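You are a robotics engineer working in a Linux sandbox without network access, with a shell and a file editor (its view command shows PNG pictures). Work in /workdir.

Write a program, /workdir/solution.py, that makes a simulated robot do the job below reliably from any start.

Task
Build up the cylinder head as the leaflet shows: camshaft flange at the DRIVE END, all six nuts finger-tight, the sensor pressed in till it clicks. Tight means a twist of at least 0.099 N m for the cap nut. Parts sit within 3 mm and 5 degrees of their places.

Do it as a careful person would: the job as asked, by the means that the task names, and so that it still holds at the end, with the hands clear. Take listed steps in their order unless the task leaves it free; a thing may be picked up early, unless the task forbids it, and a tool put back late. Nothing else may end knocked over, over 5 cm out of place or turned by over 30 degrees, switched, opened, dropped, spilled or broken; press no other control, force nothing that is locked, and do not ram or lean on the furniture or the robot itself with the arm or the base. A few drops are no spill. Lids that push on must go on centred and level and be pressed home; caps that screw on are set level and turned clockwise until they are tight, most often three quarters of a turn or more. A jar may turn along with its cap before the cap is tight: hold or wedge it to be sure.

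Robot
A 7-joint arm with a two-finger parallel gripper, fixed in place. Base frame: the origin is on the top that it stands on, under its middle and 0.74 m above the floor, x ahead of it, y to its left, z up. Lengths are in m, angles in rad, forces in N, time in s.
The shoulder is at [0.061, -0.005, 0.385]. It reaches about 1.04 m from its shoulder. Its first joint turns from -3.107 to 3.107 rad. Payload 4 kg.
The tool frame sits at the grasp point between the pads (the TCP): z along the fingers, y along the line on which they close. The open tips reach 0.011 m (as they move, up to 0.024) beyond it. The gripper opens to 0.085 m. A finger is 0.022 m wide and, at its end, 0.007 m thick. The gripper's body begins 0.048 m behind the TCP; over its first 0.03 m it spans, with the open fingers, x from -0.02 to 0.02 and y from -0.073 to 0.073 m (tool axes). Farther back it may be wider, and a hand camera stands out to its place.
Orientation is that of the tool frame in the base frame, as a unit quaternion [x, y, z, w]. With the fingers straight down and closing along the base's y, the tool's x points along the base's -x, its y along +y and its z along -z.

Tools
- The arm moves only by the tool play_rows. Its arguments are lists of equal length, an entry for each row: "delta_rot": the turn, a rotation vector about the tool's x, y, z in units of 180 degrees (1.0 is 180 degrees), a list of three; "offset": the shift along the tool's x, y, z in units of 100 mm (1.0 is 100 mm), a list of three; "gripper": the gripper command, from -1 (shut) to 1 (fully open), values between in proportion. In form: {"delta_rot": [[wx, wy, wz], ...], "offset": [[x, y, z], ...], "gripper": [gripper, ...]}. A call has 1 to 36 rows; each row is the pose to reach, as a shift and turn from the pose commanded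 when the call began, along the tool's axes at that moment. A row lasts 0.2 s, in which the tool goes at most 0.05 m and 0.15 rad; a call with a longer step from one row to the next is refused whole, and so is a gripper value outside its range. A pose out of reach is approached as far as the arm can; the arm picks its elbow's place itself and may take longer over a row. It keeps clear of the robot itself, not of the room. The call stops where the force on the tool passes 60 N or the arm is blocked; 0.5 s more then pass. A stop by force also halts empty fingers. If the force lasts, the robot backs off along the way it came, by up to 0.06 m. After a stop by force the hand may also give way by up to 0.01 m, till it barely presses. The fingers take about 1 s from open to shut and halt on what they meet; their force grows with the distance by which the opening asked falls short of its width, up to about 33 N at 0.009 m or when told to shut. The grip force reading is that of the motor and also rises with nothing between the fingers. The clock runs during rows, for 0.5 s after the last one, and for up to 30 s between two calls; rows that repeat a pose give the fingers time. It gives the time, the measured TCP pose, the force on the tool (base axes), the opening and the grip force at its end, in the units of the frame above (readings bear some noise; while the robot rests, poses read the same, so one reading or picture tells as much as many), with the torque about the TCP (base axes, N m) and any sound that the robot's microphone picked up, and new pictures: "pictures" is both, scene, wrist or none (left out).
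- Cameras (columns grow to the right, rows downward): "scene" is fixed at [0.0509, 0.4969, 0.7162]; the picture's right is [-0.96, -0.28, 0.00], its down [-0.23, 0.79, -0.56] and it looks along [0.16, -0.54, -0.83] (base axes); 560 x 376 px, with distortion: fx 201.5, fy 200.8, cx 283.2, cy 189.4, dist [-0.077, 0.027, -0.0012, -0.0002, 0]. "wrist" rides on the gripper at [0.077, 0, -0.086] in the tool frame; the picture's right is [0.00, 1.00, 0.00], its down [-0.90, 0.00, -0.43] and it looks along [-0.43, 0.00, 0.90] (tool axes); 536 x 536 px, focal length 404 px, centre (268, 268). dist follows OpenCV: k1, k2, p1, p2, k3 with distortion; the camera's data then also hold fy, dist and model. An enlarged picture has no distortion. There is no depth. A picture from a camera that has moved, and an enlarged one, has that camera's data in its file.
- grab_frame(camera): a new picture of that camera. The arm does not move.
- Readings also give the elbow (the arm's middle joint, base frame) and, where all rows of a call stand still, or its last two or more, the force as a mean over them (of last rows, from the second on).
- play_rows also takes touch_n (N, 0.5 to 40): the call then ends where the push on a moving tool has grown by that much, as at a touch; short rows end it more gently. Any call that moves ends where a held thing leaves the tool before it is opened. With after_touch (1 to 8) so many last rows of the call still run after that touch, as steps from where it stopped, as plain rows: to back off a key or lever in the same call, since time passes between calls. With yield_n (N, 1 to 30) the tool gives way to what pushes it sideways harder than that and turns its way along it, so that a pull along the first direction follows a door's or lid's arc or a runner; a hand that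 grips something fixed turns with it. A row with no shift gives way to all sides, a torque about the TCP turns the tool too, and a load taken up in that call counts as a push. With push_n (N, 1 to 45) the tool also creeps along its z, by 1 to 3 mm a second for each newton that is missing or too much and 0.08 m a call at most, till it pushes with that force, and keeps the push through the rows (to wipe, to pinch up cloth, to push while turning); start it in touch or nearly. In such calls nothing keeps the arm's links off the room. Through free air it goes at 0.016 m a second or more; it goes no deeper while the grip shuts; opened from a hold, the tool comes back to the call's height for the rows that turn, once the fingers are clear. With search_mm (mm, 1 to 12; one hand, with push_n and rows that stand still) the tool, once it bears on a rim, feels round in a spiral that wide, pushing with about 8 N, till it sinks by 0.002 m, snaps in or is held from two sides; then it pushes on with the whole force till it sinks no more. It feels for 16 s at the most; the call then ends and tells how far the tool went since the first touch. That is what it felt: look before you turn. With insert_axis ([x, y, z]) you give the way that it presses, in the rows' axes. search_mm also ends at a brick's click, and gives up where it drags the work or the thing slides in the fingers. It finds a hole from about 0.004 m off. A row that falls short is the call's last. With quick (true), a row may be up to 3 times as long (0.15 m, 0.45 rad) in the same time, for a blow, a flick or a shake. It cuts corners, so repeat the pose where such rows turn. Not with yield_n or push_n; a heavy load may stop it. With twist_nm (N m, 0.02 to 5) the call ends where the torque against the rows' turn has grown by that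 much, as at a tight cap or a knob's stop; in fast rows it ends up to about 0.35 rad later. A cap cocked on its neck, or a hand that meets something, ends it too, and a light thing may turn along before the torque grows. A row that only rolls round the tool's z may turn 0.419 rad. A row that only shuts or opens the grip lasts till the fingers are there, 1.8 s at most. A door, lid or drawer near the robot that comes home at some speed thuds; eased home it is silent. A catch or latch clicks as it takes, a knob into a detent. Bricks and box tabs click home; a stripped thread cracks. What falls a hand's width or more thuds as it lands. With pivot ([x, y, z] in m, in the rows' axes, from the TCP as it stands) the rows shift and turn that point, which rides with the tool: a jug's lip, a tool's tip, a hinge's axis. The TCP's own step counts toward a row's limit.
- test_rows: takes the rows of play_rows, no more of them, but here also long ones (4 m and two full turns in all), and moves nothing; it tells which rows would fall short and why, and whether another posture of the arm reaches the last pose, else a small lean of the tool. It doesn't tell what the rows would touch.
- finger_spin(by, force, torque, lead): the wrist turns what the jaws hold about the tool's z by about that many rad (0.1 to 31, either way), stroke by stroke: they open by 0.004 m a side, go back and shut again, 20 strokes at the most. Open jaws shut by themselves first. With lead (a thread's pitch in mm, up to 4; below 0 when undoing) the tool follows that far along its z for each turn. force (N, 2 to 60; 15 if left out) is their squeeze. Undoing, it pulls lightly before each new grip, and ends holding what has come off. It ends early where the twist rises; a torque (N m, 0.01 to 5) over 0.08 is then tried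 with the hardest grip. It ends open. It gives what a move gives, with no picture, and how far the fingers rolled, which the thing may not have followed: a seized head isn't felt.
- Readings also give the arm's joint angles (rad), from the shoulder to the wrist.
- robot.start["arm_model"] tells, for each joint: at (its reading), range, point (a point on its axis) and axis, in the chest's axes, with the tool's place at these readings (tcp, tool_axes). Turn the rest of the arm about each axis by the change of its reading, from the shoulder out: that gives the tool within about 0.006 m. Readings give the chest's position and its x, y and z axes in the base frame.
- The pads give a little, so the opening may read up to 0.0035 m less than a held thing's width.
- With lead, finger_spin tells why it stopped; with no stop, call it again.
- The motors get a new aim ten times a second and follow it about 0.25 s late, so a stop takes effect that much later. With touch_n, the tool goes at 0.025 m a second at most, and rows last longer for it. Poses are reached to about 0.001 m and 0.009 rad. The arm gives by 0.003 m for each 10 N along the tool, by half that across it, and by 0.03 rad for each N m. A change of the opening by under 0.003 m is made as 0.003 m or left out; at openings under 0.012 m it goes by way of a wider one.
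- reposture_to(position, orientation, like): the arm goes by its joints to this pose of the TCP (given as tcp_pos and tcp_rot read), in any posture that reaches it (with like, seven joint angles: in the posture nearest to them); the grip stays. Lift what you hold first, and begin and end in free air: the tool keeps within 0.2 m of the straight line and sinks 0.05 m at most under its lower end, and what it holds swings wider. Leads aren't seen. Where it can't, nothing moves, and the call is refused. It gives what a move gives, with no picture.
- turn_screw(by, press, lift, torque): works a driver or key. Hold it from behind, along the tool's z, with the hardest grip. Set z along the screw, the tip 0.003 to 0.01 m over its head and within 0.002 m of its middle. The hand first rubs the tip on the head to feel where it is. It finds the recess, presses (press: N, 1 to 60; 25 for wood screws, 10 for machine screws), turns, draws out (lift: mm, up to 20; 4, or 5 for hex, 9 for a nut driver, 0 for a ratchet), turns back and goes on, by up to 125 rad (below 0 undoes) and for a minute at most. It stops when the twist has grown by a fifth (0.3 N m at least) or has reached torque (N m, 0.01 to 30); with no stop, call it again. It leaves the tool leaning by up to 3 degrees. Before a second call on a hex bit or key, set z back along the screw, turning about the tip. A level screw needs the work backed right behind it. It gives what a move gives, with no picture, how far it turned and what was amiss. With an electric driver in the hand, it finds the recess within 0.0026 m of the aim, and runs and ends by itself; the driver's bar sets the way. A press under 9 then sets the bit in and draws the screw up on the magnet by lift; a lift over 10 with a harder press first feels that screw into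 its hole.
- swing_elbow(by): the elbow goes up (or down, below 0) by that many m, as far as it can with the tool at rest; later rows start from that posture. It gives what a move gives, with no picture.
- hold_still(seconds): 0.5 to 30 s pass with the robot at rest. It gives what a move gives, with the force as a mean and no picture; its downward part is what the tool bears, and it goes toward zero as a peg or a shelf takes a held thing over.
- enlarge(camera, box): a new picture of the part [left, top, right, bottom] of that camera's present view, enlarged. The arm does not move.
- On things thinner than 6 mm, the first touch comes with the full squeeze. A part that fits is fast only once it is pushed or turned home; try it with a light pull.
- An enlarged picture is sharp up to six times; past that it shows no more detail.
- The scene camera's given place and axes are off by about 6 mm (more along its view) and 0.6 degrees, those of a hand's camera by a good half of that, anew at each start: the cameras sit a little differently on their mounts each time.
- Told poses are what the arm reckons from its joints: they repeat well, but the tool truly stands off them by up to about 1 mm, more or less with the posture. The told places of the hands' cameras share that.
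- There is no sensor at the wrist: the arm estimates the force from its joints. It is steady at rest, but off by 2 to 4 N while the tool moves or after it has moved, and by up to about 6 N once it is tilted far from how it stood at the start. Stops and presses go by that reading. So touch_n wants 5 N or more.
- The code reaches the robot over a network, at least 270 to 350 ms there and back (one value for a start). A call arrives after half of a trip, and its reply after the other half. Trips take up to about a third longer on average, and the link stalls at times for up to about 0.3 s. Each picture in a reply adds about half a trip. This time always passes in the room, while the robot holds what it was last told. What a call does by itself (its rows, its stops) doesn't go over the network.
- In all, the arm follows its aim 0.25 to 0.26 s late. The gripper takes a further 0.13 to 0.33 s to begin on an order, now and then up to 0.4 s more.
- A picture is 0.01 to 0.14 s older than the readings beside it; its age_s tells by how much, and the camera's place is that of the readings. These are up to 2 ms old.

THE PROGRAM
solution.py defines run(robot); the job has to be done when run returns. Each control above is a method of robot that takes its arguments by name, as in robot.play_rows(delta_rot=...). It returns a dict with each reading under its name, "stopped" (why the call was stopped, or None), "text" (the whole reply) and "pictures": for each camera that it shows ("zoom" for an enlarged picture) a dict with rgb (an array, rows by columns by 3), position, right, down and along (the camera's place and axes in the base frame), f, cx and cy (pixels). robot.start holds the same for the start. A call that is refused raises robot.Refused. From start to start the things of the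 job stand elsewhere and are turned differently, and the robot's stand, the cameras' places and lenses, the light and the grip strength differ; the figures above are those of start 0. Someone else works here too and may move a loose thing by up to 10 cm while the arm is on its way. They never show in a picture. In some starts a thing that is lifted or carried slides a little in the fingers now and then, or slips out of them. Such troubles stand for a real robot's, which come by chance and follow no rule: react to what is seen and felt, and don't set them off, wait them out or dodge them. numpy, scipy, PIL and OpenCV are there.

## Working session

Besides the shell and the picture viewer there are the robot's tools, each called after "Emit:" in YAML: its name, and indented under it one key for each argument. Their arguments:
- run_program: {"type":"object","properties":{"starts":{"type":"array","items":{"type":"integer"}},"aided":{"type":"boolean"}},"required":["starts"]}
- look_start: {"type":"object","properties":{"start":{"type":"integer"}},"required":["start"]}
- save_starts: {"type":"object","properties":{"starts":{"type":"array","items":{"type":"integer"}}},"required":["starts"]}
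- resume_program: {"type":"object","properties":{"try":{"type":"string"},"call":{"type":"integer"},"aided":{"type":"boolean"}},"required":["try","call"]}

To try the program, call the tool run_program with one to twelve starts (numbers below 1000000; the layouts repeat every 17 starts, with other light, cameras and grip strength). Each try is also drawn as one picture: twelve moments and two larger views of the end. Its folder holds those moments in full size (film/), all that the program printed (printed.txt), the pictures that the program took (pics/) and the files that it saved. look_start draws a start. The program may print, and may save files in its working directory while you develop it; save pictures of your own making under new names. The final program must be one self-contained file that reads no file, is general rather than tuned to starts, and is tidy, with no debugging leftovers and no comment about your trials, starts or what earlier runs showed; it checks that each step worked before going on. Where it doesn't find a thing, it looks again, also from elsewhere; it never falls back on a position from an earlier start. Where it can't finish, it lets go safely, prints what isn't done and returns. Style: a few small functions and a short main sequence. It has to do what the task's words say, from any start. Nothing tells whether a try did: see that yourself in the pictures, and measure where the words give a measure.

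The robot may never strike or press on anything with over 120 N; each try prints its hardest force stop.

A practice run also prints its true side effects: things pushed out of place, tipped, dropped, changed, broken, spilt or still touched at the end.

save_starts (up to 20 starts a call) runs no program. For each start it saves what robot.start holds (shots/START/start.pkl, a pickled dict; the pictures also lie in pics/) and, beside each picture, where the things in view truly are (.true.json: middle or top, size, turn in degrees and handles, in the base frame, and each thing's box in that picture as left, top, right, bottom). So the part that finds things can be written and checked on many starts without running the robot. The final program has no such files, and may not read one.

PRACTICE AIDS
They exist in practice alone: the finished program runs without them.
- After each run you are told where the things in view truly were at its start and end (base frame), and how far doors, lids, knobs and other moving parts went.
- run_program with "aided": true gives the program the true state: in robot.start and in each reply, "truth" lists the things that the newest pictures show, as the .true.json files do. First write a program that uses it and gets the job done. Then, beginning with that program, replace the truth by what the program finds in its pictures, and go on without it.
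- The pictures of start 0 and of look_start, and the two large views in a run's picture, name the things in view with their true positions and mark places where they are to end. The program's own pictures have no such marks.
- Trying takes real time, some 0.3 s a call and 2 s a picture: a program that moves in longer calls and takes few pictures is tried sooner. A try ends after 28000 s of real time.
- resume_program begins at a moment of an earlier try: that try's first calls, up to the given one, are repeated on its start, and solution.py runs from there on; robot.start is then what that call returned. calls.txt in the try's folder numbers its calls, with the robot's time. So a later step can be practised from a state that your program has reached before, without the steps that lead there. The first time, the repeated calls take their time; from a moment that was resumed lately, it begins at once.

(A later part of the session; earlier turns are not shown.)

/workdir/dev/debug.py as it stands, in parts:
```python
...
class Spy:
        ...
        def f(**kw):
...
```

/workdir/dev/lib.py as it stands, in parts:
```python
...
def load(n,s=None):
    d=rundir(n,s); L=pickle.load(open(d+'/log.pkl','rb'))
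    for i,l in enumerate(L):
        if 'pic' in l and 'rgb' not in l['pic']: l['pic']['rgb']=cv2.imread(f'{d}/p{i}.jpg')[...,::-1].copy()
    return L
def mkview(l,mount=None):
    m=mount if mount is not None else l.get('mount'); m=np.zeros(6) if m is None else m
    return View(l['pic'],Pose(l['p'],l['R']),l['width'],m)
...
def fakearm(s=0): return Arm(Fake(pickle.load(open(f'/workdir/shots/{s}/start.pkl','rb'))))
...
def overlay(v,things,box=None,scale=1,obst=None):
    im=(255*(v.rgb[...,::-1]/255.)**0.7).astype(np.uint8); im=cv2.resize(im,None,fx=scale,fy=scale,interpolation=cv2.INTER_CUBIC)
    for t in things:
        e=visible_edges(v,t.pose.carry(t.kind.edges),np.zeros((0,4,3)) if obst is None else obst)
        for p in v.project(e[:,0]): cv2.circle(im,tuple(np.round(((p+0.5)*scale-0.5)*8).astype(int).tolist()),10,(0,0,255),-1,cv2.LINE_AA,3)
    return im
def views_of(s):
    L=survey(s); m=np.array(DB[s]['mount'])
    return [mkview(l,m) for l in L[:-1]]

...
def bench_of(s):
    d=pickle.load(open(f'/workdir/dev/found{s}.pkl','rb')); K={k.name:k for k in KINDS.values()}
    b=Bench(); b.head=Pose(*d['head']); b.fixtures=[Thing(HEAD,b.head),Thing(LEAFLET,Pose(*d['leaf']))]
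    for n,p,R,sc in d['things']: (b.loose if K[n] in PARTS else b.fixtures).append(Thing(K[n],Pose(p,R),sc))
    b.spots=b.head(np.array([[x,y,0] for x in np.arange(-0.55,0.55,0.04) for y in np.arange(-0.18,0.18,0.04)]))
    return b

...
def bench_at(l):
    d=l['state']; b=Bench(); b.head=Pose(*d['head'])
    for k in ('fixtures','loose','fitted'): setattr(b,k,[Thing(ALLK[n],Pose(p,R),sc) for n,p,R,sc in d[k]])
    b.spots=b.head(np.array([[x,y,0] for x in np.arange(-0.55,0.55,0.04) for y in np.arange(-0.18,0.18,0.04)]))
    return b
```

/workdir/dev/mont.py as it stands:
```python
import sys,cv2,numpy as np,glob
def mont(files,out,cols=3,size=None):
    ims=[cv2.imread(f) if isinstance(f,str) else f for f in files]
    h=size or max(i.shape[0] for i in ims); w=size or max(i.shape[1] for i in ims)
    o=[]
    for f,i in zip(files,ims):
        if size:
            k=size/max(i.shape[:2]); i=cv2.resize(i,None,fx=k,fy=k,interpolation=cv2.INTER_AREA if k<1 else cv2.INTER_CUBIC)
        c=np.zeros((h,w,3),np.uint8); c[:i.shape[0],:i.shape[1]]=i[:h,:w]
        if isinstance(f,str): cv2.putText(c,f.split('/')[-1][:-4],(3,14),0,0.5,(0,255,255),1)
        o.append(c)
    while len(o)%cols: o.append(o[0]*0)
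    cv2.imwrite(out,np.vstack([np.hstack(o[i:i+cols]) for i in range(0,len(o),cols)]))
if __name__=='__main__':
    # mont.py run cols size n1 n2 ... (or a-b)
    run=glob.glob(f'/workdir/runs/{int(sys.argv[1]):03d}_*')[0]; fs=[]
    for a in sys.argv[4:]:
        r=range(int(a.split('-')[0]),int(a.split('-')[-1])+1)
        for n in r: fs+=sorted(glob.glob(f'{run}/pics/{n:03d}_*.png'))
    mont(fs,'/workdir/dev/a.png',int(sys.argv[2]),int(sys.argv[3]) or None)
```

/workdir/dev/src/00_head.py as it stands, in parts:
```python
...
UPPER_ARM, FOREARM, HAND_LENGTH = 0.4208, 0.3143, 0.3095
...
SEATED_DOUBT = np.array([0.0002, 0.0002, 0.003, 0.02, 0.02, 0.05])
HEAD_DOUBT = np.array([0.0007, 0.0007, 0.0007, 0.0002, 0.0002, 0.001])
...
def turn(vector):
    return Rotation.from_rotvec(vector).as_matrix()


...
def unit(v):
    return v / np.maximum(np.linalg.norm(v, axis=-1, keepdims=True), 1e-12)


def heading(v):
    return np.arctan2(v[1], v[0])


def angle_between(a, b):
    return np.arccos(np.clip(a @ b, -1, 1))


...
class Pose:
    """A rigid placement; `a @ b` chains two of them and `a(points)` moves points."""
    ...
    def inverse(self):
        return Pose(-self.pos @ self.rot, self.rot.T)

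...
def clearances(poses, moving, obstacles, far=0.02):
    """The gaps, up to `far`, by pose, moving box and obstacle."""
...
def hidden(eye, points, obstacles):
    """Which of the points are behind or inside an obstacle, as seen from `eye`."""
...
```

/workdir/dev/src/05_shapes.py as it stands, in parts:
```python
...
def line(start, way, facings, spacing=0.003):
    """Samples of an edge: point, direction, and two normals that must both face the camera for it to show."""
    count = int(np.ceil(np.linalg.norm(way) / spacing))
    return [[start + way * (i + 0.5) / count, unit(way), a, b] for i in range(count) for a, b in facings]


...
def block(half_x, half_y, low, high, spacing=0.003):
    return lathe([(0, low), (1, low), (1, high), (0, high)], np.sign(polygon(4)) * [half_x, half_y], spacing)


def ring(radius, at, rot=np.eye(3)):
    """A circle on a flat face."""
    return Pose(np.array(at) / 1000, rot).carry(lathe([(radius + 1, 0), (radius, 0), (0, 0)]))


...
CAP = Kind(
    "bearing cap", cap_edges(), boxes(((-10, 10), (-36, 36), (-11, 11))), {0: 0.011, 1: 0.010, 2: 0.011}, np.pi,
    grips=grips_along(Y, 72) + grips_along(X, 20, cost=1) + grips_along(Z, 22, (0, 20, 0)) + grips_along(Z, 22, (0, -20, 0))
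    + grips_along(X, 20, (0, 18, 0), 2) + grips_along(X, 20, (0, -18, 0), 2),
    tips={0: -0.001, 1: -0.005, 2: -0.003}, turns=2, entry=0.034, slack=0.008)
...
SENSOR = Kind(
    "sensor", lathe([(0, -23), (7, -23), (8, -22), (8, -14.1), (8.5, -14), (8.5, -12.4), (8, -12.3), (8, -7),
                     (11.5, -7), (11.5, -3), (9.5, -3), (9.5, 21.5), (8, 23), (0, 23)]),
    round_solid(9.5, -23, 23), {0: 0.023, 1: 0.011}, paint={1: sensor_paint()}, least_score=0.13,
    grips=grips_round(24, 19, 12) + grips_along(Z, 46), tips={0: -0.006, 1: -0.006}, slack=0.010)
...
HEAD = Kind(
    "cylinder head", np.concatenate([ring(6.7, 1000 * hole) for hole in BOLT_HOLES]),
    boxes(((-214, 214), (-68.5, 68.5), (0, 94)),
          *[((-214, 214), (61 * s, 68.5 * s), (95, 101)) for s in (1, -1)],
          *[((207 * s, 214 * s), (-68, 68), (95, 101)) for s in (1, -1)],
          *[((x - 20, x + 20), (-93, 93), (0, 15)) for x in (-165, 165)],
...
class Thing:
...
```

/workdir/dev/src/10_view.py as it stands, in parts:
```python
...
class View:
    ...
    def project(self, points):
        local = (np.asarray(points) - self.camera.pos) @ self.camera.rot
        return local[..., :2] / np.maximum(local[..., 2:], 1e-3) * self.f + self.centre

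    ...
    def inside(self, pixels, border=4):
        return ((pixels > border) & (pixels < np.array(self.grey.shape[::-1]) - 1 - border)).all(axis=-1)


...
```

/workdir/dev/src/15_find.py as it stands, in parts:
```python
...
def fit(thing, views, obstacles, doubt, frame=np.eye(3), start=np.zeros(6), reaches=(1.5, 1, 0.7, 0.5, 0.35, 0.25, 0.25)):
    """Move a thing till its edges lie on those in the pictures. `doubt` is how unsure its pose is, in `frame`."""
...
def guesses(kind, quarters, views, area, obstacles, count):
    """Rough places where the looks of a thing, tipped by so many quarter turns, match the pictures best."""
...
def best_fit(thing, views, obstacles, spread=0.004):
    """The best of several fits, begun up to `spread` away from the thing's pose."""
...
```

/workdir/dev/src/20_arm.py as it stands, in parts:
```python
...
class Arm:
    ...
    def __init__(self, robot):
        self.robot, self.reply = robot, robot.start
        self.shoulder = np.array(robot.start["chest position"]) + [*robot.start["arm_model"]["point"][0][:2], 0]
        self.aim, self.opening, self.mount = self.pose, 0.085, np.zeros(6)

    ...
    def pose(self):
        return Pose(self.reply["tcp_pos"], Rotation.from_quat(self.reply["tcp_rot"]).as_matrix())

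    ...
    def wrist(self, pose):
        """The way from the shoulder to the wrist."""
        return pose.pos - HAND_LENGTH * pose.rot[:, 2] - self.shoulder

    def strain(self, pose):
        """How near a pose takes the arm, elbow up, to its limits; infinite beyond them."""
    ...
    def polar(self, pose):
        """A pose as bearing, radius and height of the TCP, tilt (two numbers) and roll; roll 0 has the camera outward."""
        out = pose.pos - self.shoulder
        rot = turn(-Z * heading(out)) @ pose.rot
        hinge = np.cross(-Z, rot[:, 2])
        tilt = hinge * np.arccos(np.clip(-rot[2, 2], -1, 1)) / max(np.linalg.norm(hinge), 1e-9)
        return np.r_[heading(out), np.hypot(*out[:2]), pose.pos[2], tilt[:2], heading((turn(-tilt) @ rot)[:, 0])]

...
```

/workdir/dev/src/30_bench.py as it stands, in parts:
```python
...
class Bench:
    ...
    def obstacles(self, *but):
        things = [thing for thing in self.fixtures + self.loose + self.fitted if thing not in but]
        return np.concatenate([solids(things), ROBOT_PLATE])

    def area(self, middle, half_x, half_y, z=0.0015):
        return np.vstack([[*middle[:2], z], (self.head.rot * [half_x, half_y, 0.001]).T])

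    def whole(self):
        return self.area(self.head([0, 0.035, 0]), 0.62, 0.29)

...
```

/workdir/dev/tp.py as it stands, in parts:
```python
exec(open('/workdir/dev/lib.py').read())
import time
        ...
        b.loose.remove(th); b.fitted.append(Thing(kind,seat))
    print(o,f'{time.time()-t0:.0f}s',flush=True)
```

View /workdir/dev/a.png

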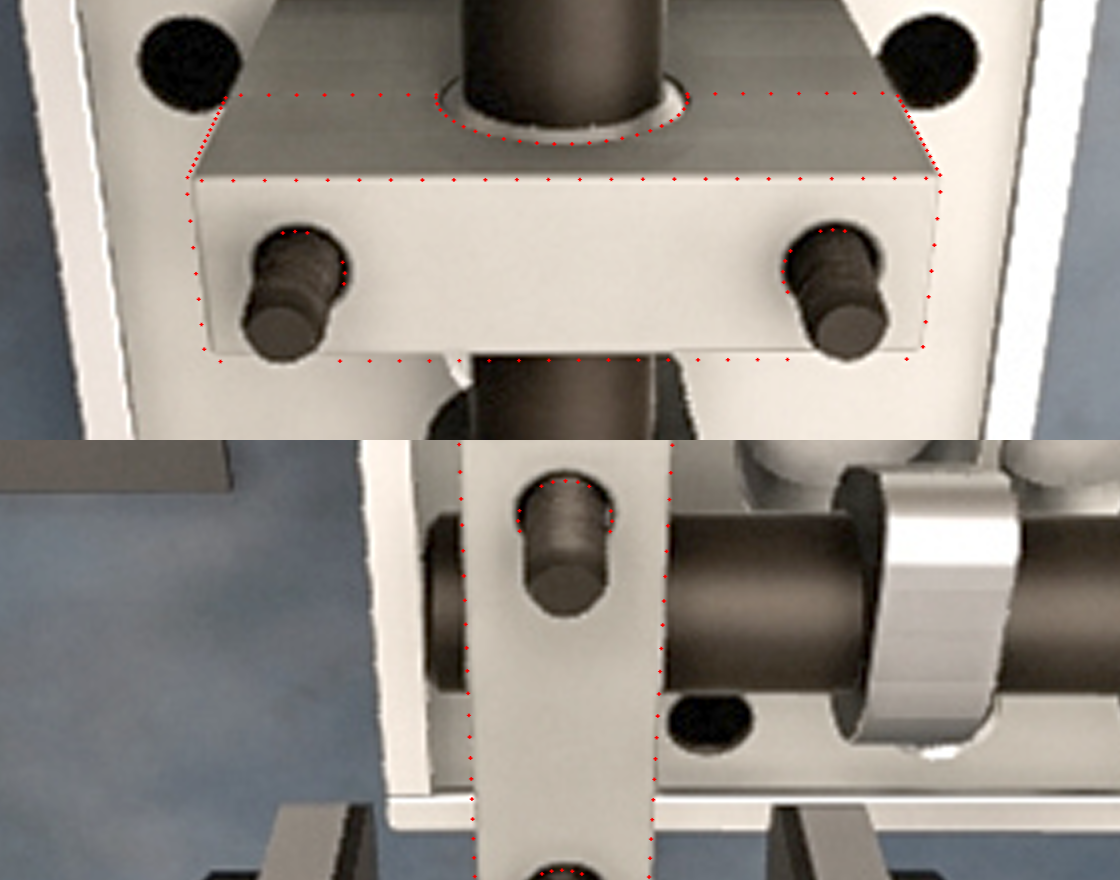

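```bash
cd /workdir && cat > dev/t3.py <<'EOF'
exec(open('/workdir/dev/lib.py').read())
L=load(25)
def edges(c,top,r):
    edges = [block(10-c, 36-c, -11, top)]
    edges += [ring(r, (0, y, 11 * side), turn(Y * np.arccos(side))) for y in (-26, 26) for side in (1, -1)]
    edges += [ring(13.6, (10 * side, 0, -11), turn(Y * side * np.pi / 2)) for side in (1, -1)]
    edges += [line(np.array([-0.01, y, -0.011]), X * 0.02, [(-Z, -Z)]) for y in (-0.0136, 0.0136)]
    edges = np.concatenate(edges)
    return edges[(edges[:, 0, 2] > -0.0111) & (np.hypot(edges[:, 0, 1], edges[:, 0, 2] + 0.011) > 0.0133)]
for c,top,r in ((0,11,4.6),(0.3,11,5),(0.3,10.7,5),(0.5,10.7,5),(0.2,10.5,5),(0.4,10.5,5.2)):
  CAP.edges=edges(c,top,r); o=''
  for i,x in ((29,0),(32,-0.188),(35,0.188)):
    v=mkview(L[i]); b=bench_at(L[i]);head=fit(Thing(HEAD,b.head),[v],b.obstacles(),HEAD_DOUBT).pose
    t=Thing(CAP,head@Pose([x,0,0.142])); f=fit(t,[v],b.obstacles(),SEATED_DOUBT); o+=f' {f.score:.2f} {1000*(f.pose.pos[2]-t.pose.pos[2]):.1f}'
  print(c,top,r,o)
arm=fakearm(3); p=Pose(L[48]['p'],L[48]['R']); w=arm.wrist(p); s=np.linalg.norm(w); print(w,s,arm.strain(p),p.rot[:,2],arm.polar(p))
d=(UPPER_ARM**2+s*s-FOREARM**2)/2/s; rho=np.sqrt(UPPER_ARM**2-d*d); side=unit(np.cross(Z,w)); up=np.cross(unit(w),side)
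for a in np.arange(-1.5,1.6,0.5):
    e=unit(w)*d+rho*(np.cos(a)*up+np.sin(a)*side); print(round(a,1),round(e@side,2),'j6',round(angle_between(unit(w-e),p.rot[:,2]),2))
print(L[-1]['start']['arm_model']['range'])
EOF
python3 dev/t3.py
```

```text
0 11 4.6  0.64 -1.2 0.67 -1.6 0.62 -1.1
0.3 11 5  0.62 -0.1 0.68 -0.6 0.62 -0.6
0.3 10.7 5  0.63 0.1 0.68 -0.3 0.61 -0.5
0.5 10.7 5  0.58 0.4 0.65 0.2 0.56 -0.4
0.2 10.5 5  0.63 -0.1 0.68 -0.5 0.66 -0.7
0.4 10.5 5.2  0.61 0.6 0.66 0.2 0.57 -0.3
[ 0.2708 -0.1045 -0.1582] 0.3305300668330495 0.12580968980371235 [-0.0044 -0.8627 -0.5057] [-0.9434  0.4589  0.07   -0.6152 -0.8393 -0.629 ]
-1.5 -0.31 j6 2.34
-1.0 -0.26 j6 2.02
-0.5 -0.15 j6 1.62
0.0 -0.0 j6 1.19
0.5 0.15 j6 0.77
1.0 0.26 j6 0.44
1.5 0.31 j6 0.47
[[-3.05433, 3.05433], [-2.19911, 2.19911], [-3.05433, 3.05433], [0.03491, 2.53073], [-3.05433, 3.05433], [-2.04204, 2.04204], [-3.05433, 3.05433]]
```

```bash
cd /workdir && cat > dev/t3.py <<'EOF'
exec(open('/workdir/dev/lib.py').read())
ims=[]
for s in (0,2,15,16,10,1):
    b=bench_of(s); V=views_of(s); se=[t for t in b.loose if t.kind is SENSOR]
    if not se:
        g=guesses(SENSOR,1,V,b.whole(),b.obstacles(),1)[0]; se=[best_fit(g,V,b.obstacles(),0.006)]; print('guess',g.score,b.head.inverse()(g.pose.pos))
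    t=se[0]; P=t.pose.pos; print(s,(b.head.inverse()(P)*1000).round(0),(b.head.rot.T@t.pose.rot[:,2]).round(2),round(t.score,2))
    k=0
    for v in sorted(V,key=lambda v:np.linalg.norm(v.camera.pos-P)):
        px=v.project(P)
        if k<2 and v.inside(px,20) and not hidden(v.camera.pos,P[None],np.concatenate([v.fingers,b.fixtures[0].solid]))[0]:
            x,y=(px*4).astype(int); im=np.pad(overlay(v,[t],scale=4),((180,180),(180,180),(0,0)))[y:y+360,x:x+360].copy(); cv2.putText(im,str(s),(3,26),0,1,(0,255,255),2)
            ims.append(im); k+=1
mont(ims,'dev/a.png',4,None)
EOF
python3 dev/t3.py
```

```text
0 [-235.   13.   10.] [0.47 0.88 0.  ] 0.26
2 [-55.  75.  14.] [-1.    0.07  0.  ] 0.15
15 [-229.    6.   11.] [0.38 0.93 0.  ] 0.25
16 [-223.    9.   13.] [-0.01 -1.    0.  ] 0.18
guess 1.4654325 [-0.6161 -0.0834  0.0125]
10 [-619.  -83.   14.] [ 0.67 -0.74 -0.  ] 0.08
1 [-250.   67.   13.] [ 0.84  0.52 -0.13] 0.29
```

View /workdir/dev/a.png

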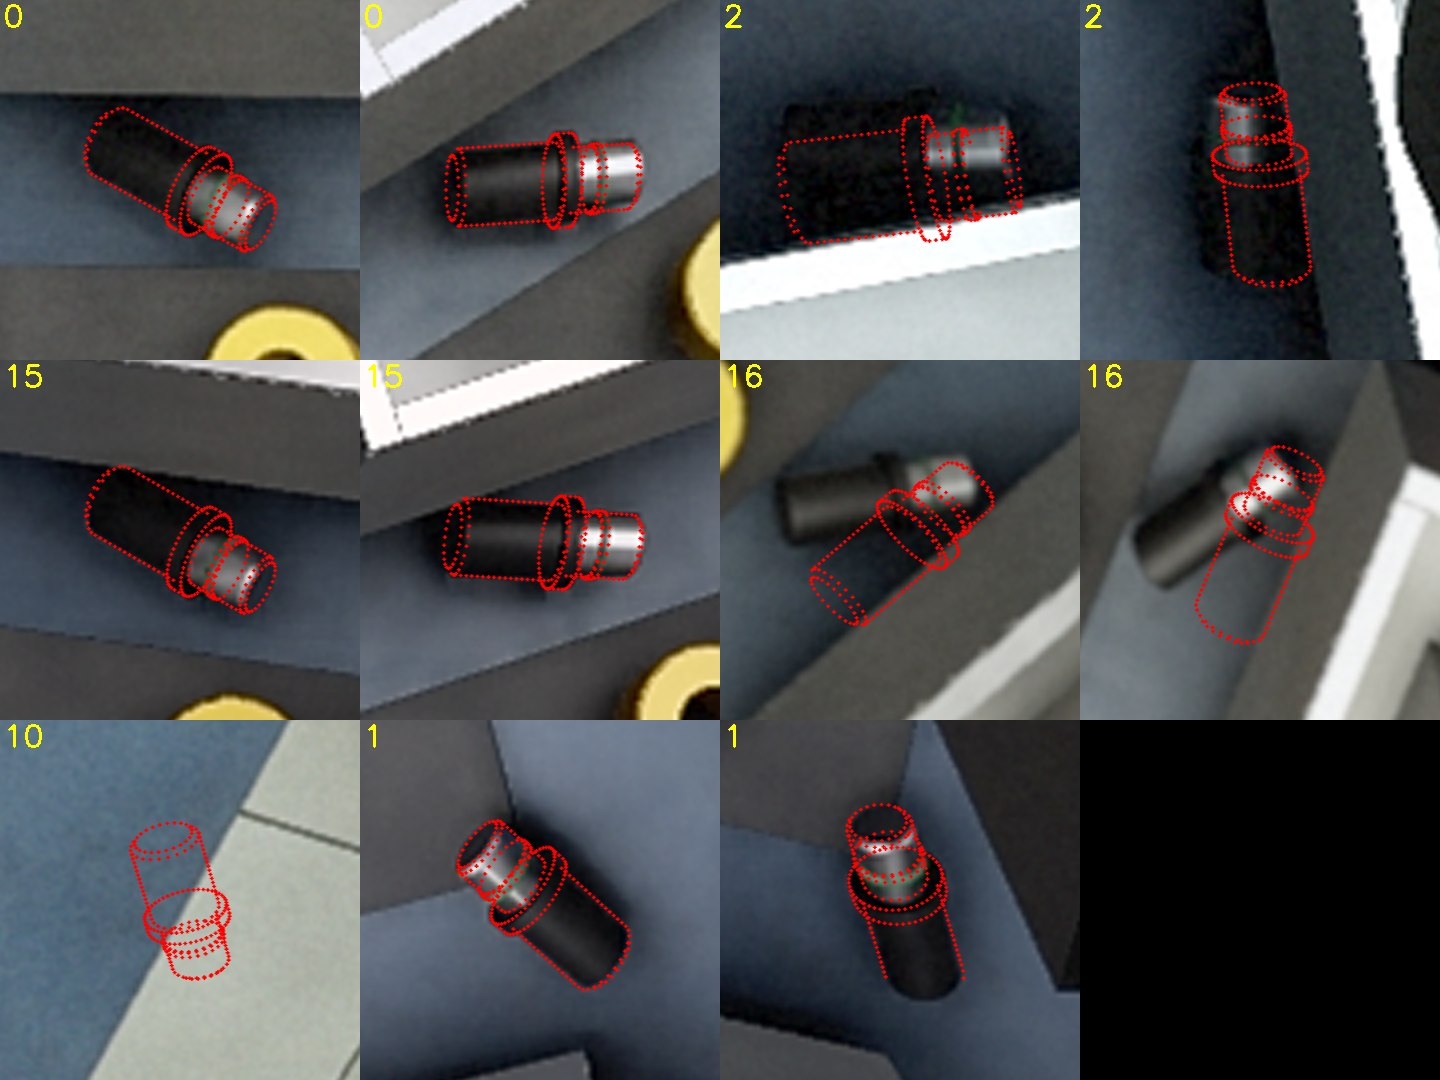

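```bash
cd /workdir && cat > dev/t3.py <<'EOF'
exec(open('/workdir/dev/lib.py').read())
import sys,time
cv2.setNumThreads(1)
mode=sys.argv[1]
if mode=='sqrt':
    _ef=edge_field
    def edge_field(rgb): return _ef(24*np.sqrt(rgb.astype(np.float32)+8))
out={}
for s in range(17):
    if s==13: continue
    b=bench_of(s); V=views_of(s); b.loose=[t for t in b.loose if t.kind is not SENSOR]; ob=b.obstacles(); t0=time.time()
    G=guesses(SENSOR,1,V,b.area(b.head([0,0.035,0]),0.6,0.27),ob,3); o=f'{s}:'; P=SENSOR.paint; R=[]
    for g in G:
        SENSOR.paint={}
        F=[best_fit(h,V,ob,0.003) for h in [g]+guesses(SENSOR,1,V,b.area(g.pose.pos,0.05,0.05),ob,3) if np.linalg.norm(h.pose.pos-g.pose.pos)<0.02]
        SENSOR.paint=P
        f=max(F,key=lambda t:t.score); R.append((f.score+0.1*g.score,f))
        o+=f" | p{g.score:.2f} e{f.score:.2f}{'*' if f is not F[0] else ''} {(b.head.inverse()(f.pose.pos)*1000).round().astype(int).tolist()} {np.degrees(heading(b.head.rot.T@f.pose.rot[:,2])):.0f} c{1000*clearances([f.pose],SENSOR.solid,ob).min():.0f}"
    print(o,f'{time.time()-t0:.0f}s',flush=True)
EOF
(python3 dev/t3.py lin > /tmp/a.txt & python3 dev/t3.py sqrt > /tmp/b.txt; wait); cat /tmp/a.txt; echo; cat /tmp/b.txt
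```

```text
0: | p1.69 e0.26 [-235, 12, 11] 63 c1 | p1.28 e0.20* [-233, -4, 12] -33 c-6 | p1.07 e0.21 [-229, -13, 10] -36 c-10 16s
1: | p1.79 e0.24 [-250, 68, 13] 34 c11 | p1.24 e0.14 [-269, 53, 15] -132 c20 | p0.89 e0.22* [-168, 92, 9] -90 c-15 13s
2: | p1.28 e0.17* [-41, 76, 13] -98 c-17 | p0.92 e0.17* [-40, 76, 13] -97 c-17 | p0.90 e0.23 [25, 217, 9] 163 c-10 21s
3: | p1.25 e0.27* [-356, 19, 16] -63 c20 | p1.15 e0.27* [-356, 19, 16] -63 c20 | p0.97 e0.14 [-394, 10, 12] -161 c20 12s
4: | p1.48 e0.25 [-231, 54, 11] 57 c-4 | p0.93 e0.21* [-234, 37, 8] -32 c-5 | p0.92 e0.21* [-234, 37, 8] -32 c-5 18s
5: | p1.45 e0.18 [-116, -108, 12] -45 c8 | p1.39 e0.23* [-146, -83, 14] -172 c-11 | p1.00 e0.23* [-151, -91, 15] 89 c-9 16s
6: | p1.40 e0.26* [-289, 178, 13] 106 c3 | p1.21 e0.16 [-255, 190, 8] 44 c-7 | p0.77 e0.23* [-169, 86, 12] -96 c-13 14s
7: | p1.50 e0.24* [-332, -7, 13] 4 c3 | p1.29 e0.22* [-352, -6, 12] 175 c15 | p1.27 e0.16 [-340, 32, 13] 94 c20 14s
8: | p1.22 e0.22 [-234, 90, 10] 90 c9 | p0.92 e0.18 [-220, 76, 16] 7 c-2 | p0.85 e0.17 [-231, 63, 11] -71 c-0 13s
9: | p1.60 e0.18 [-232, 26, 12] 81 c4 | p1.29 e0.21* [-234, 10, 13] 4 c-4 | p0.79 e0.21* [-168, 87, 12] -96 c-13 14s
10: | p1.32 e0.22* [-333, 10, 14] 40 c20 | p1.12 e0.13 [153, -227, 12] 91 c9 | p1.11 e0.15 [-353, 40, 12] 90 c20 10s
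11: | p1.73 e0.27 [-271, -71, 15] -38 c11 | p1.53 e0.17 [-289, -52, 16] 141 c-1 | p1.29 e0.21 [-272, -49, 15] 61 c-2 9s
12: | p1.31 e0.33* [-220, -35, 10] -17 c-18 | p1.14 e0.28* [-217, -6, 10] -178 c-19 | p0.73 e0.26* [-151, 91, 13] -86 c-11 17s
14: | p1.24 e0.21* [-341, -1, 12] -70 c18 | p1.21 e0.21* [-341, -1, 12] -70 c18 | p1.06 e0.14 [-377, -9, 12] -133 c20 14s
15: | p1.56 e0.27* [-218, -8, 11] 180 c-19 | p0.98 e0.22* [-227, -10, 13] -24 c-13 | p0.95 e0.22* [-227, -10, 13] -24 c-13 17s
16: | p1.35 e0.17 [-225, 10, 14] -85 c-1 | p1.28 e0.24* [-223, 20, 9] -35 c-16 | p1.21 e0.23* [-211, 24, 11] -15 c-20 16s

0: | p1.69 e0.29 [-235, 13, 10] 61 c1 | p1.28 e0.21* [-257, 9, 15] 151 c9 | p1.07 e0.23 [-229, -13, 11] -37 c-10 11s
1: | p1.79 e0.27 [-250, 67, 10] 35 c11 | p1.24 e0.17 [-270, 53, 15] -133 c20 | p0.89 e0.30* [-168, 92, 9] -90 c-16 14s
2: | p1.28 e0.24* [-67, 78, 11] -101 c-15 | p0.92 e0.24* [-37, 86, 12] -107 c-8 | p0.90 e0.25 [25, 217, 9] 162 c-10 20s
3: | p1.25 e0.27* [-361, 31, 14] 110 c20 | p1.15 e0.27* [-361, 31, 14] 110 c20 | p0.97 e0.16 [-394, 10, 12] -161 c20 11s
4: | p1.48 e0.29 [-231, 54, 11] 56 c-4 | p0.93 e0.24* [-232, 37, 9] -31 c-7 | p0.92 e0.24* [-232, 37, 9] -31 c-7 18s
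5: | p1.45 e0.21 [-117, -108, 12] -44 c8 | p1.39 e0.28* [-146, -80, 13] -174 c-12 | p1.00 e0.28* [-146, -80, 13] -174 c-12 19s
6: | p1.40 e0.28* [-290, 179, 12] 106 c2 | p1.21 e0.18* [-263, 178, 13] 103 c3 | p0.77 e0.30* [-171, 89, 12] -88 c-12 18s
7: | p1.50 e0.26* [-332, -6, 13] 6 c3 | p1.29 e0.25* [-352, -6, 12] 175 c15 | p1.27 e0.19 [-339, 32, 13] 93 c20 13s
8: | p1.22 e0.25 [-234, 90, 13] 89 c10 | p0.92 e0.22* [-216, 58, 12] 4 c-20 | p0.85 e0.22* [-216, 58, 12] 4 c-20 12s
9: | p1.60 e0.22 [-231, 26, 12] 81 c3 | p1.29 e0.25* [-222, 14, 9] 15 c-17 | p0.79 e0.26* [-167, 93, 9] -92 c-16 16s
10: | p1.32 e0.26* [-332, 11, 12] 39 c20 | p1.12 e0.14 [153, -227, 12] 92 c9 | p1.11 e0.19 [-353, 40, 12] 90 c20 10s
11: | p1.73 e0.31 [-271, -71, 15] -38 c11 | p1.53 e0.20 [-289, -53, 15] 142 c-0 | p1.29 e0.26* [-273, -48, 15] 59 c-2 10s
12: | p1.31 e0.38* [-220, -35, 10] -16 c-18 | p1.14 e0.30* [-218, -6, 11] -179 c-19 | p0.73 e0.34* [-151, 91, 13] -85 c-11 17s
14: | p1.24 e0.25* [-340, 0, 12] -71 c18 | p1.21 e0.25* [-340, 0, 12] -71 c18 | p1.06 e0.17 [-377, -9, 12] -134 c20 14s
15: | p1.56 e0.30 [-229, 6, 11] 68 c-3 | p0.98 e0.14 [-246, -12, 11] -135 c-0 | p0.95 e0.30* [-214, -35, 12] 11 c-21 14s
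16: | p1.35 e0.20 [-225, 10, 14] -85 c-1 | p1.28 e0.29 [-235, 12, 11] -120 c1 | p1.21 e0.25* [-209, 24, 13] -1 c-22 14s
```

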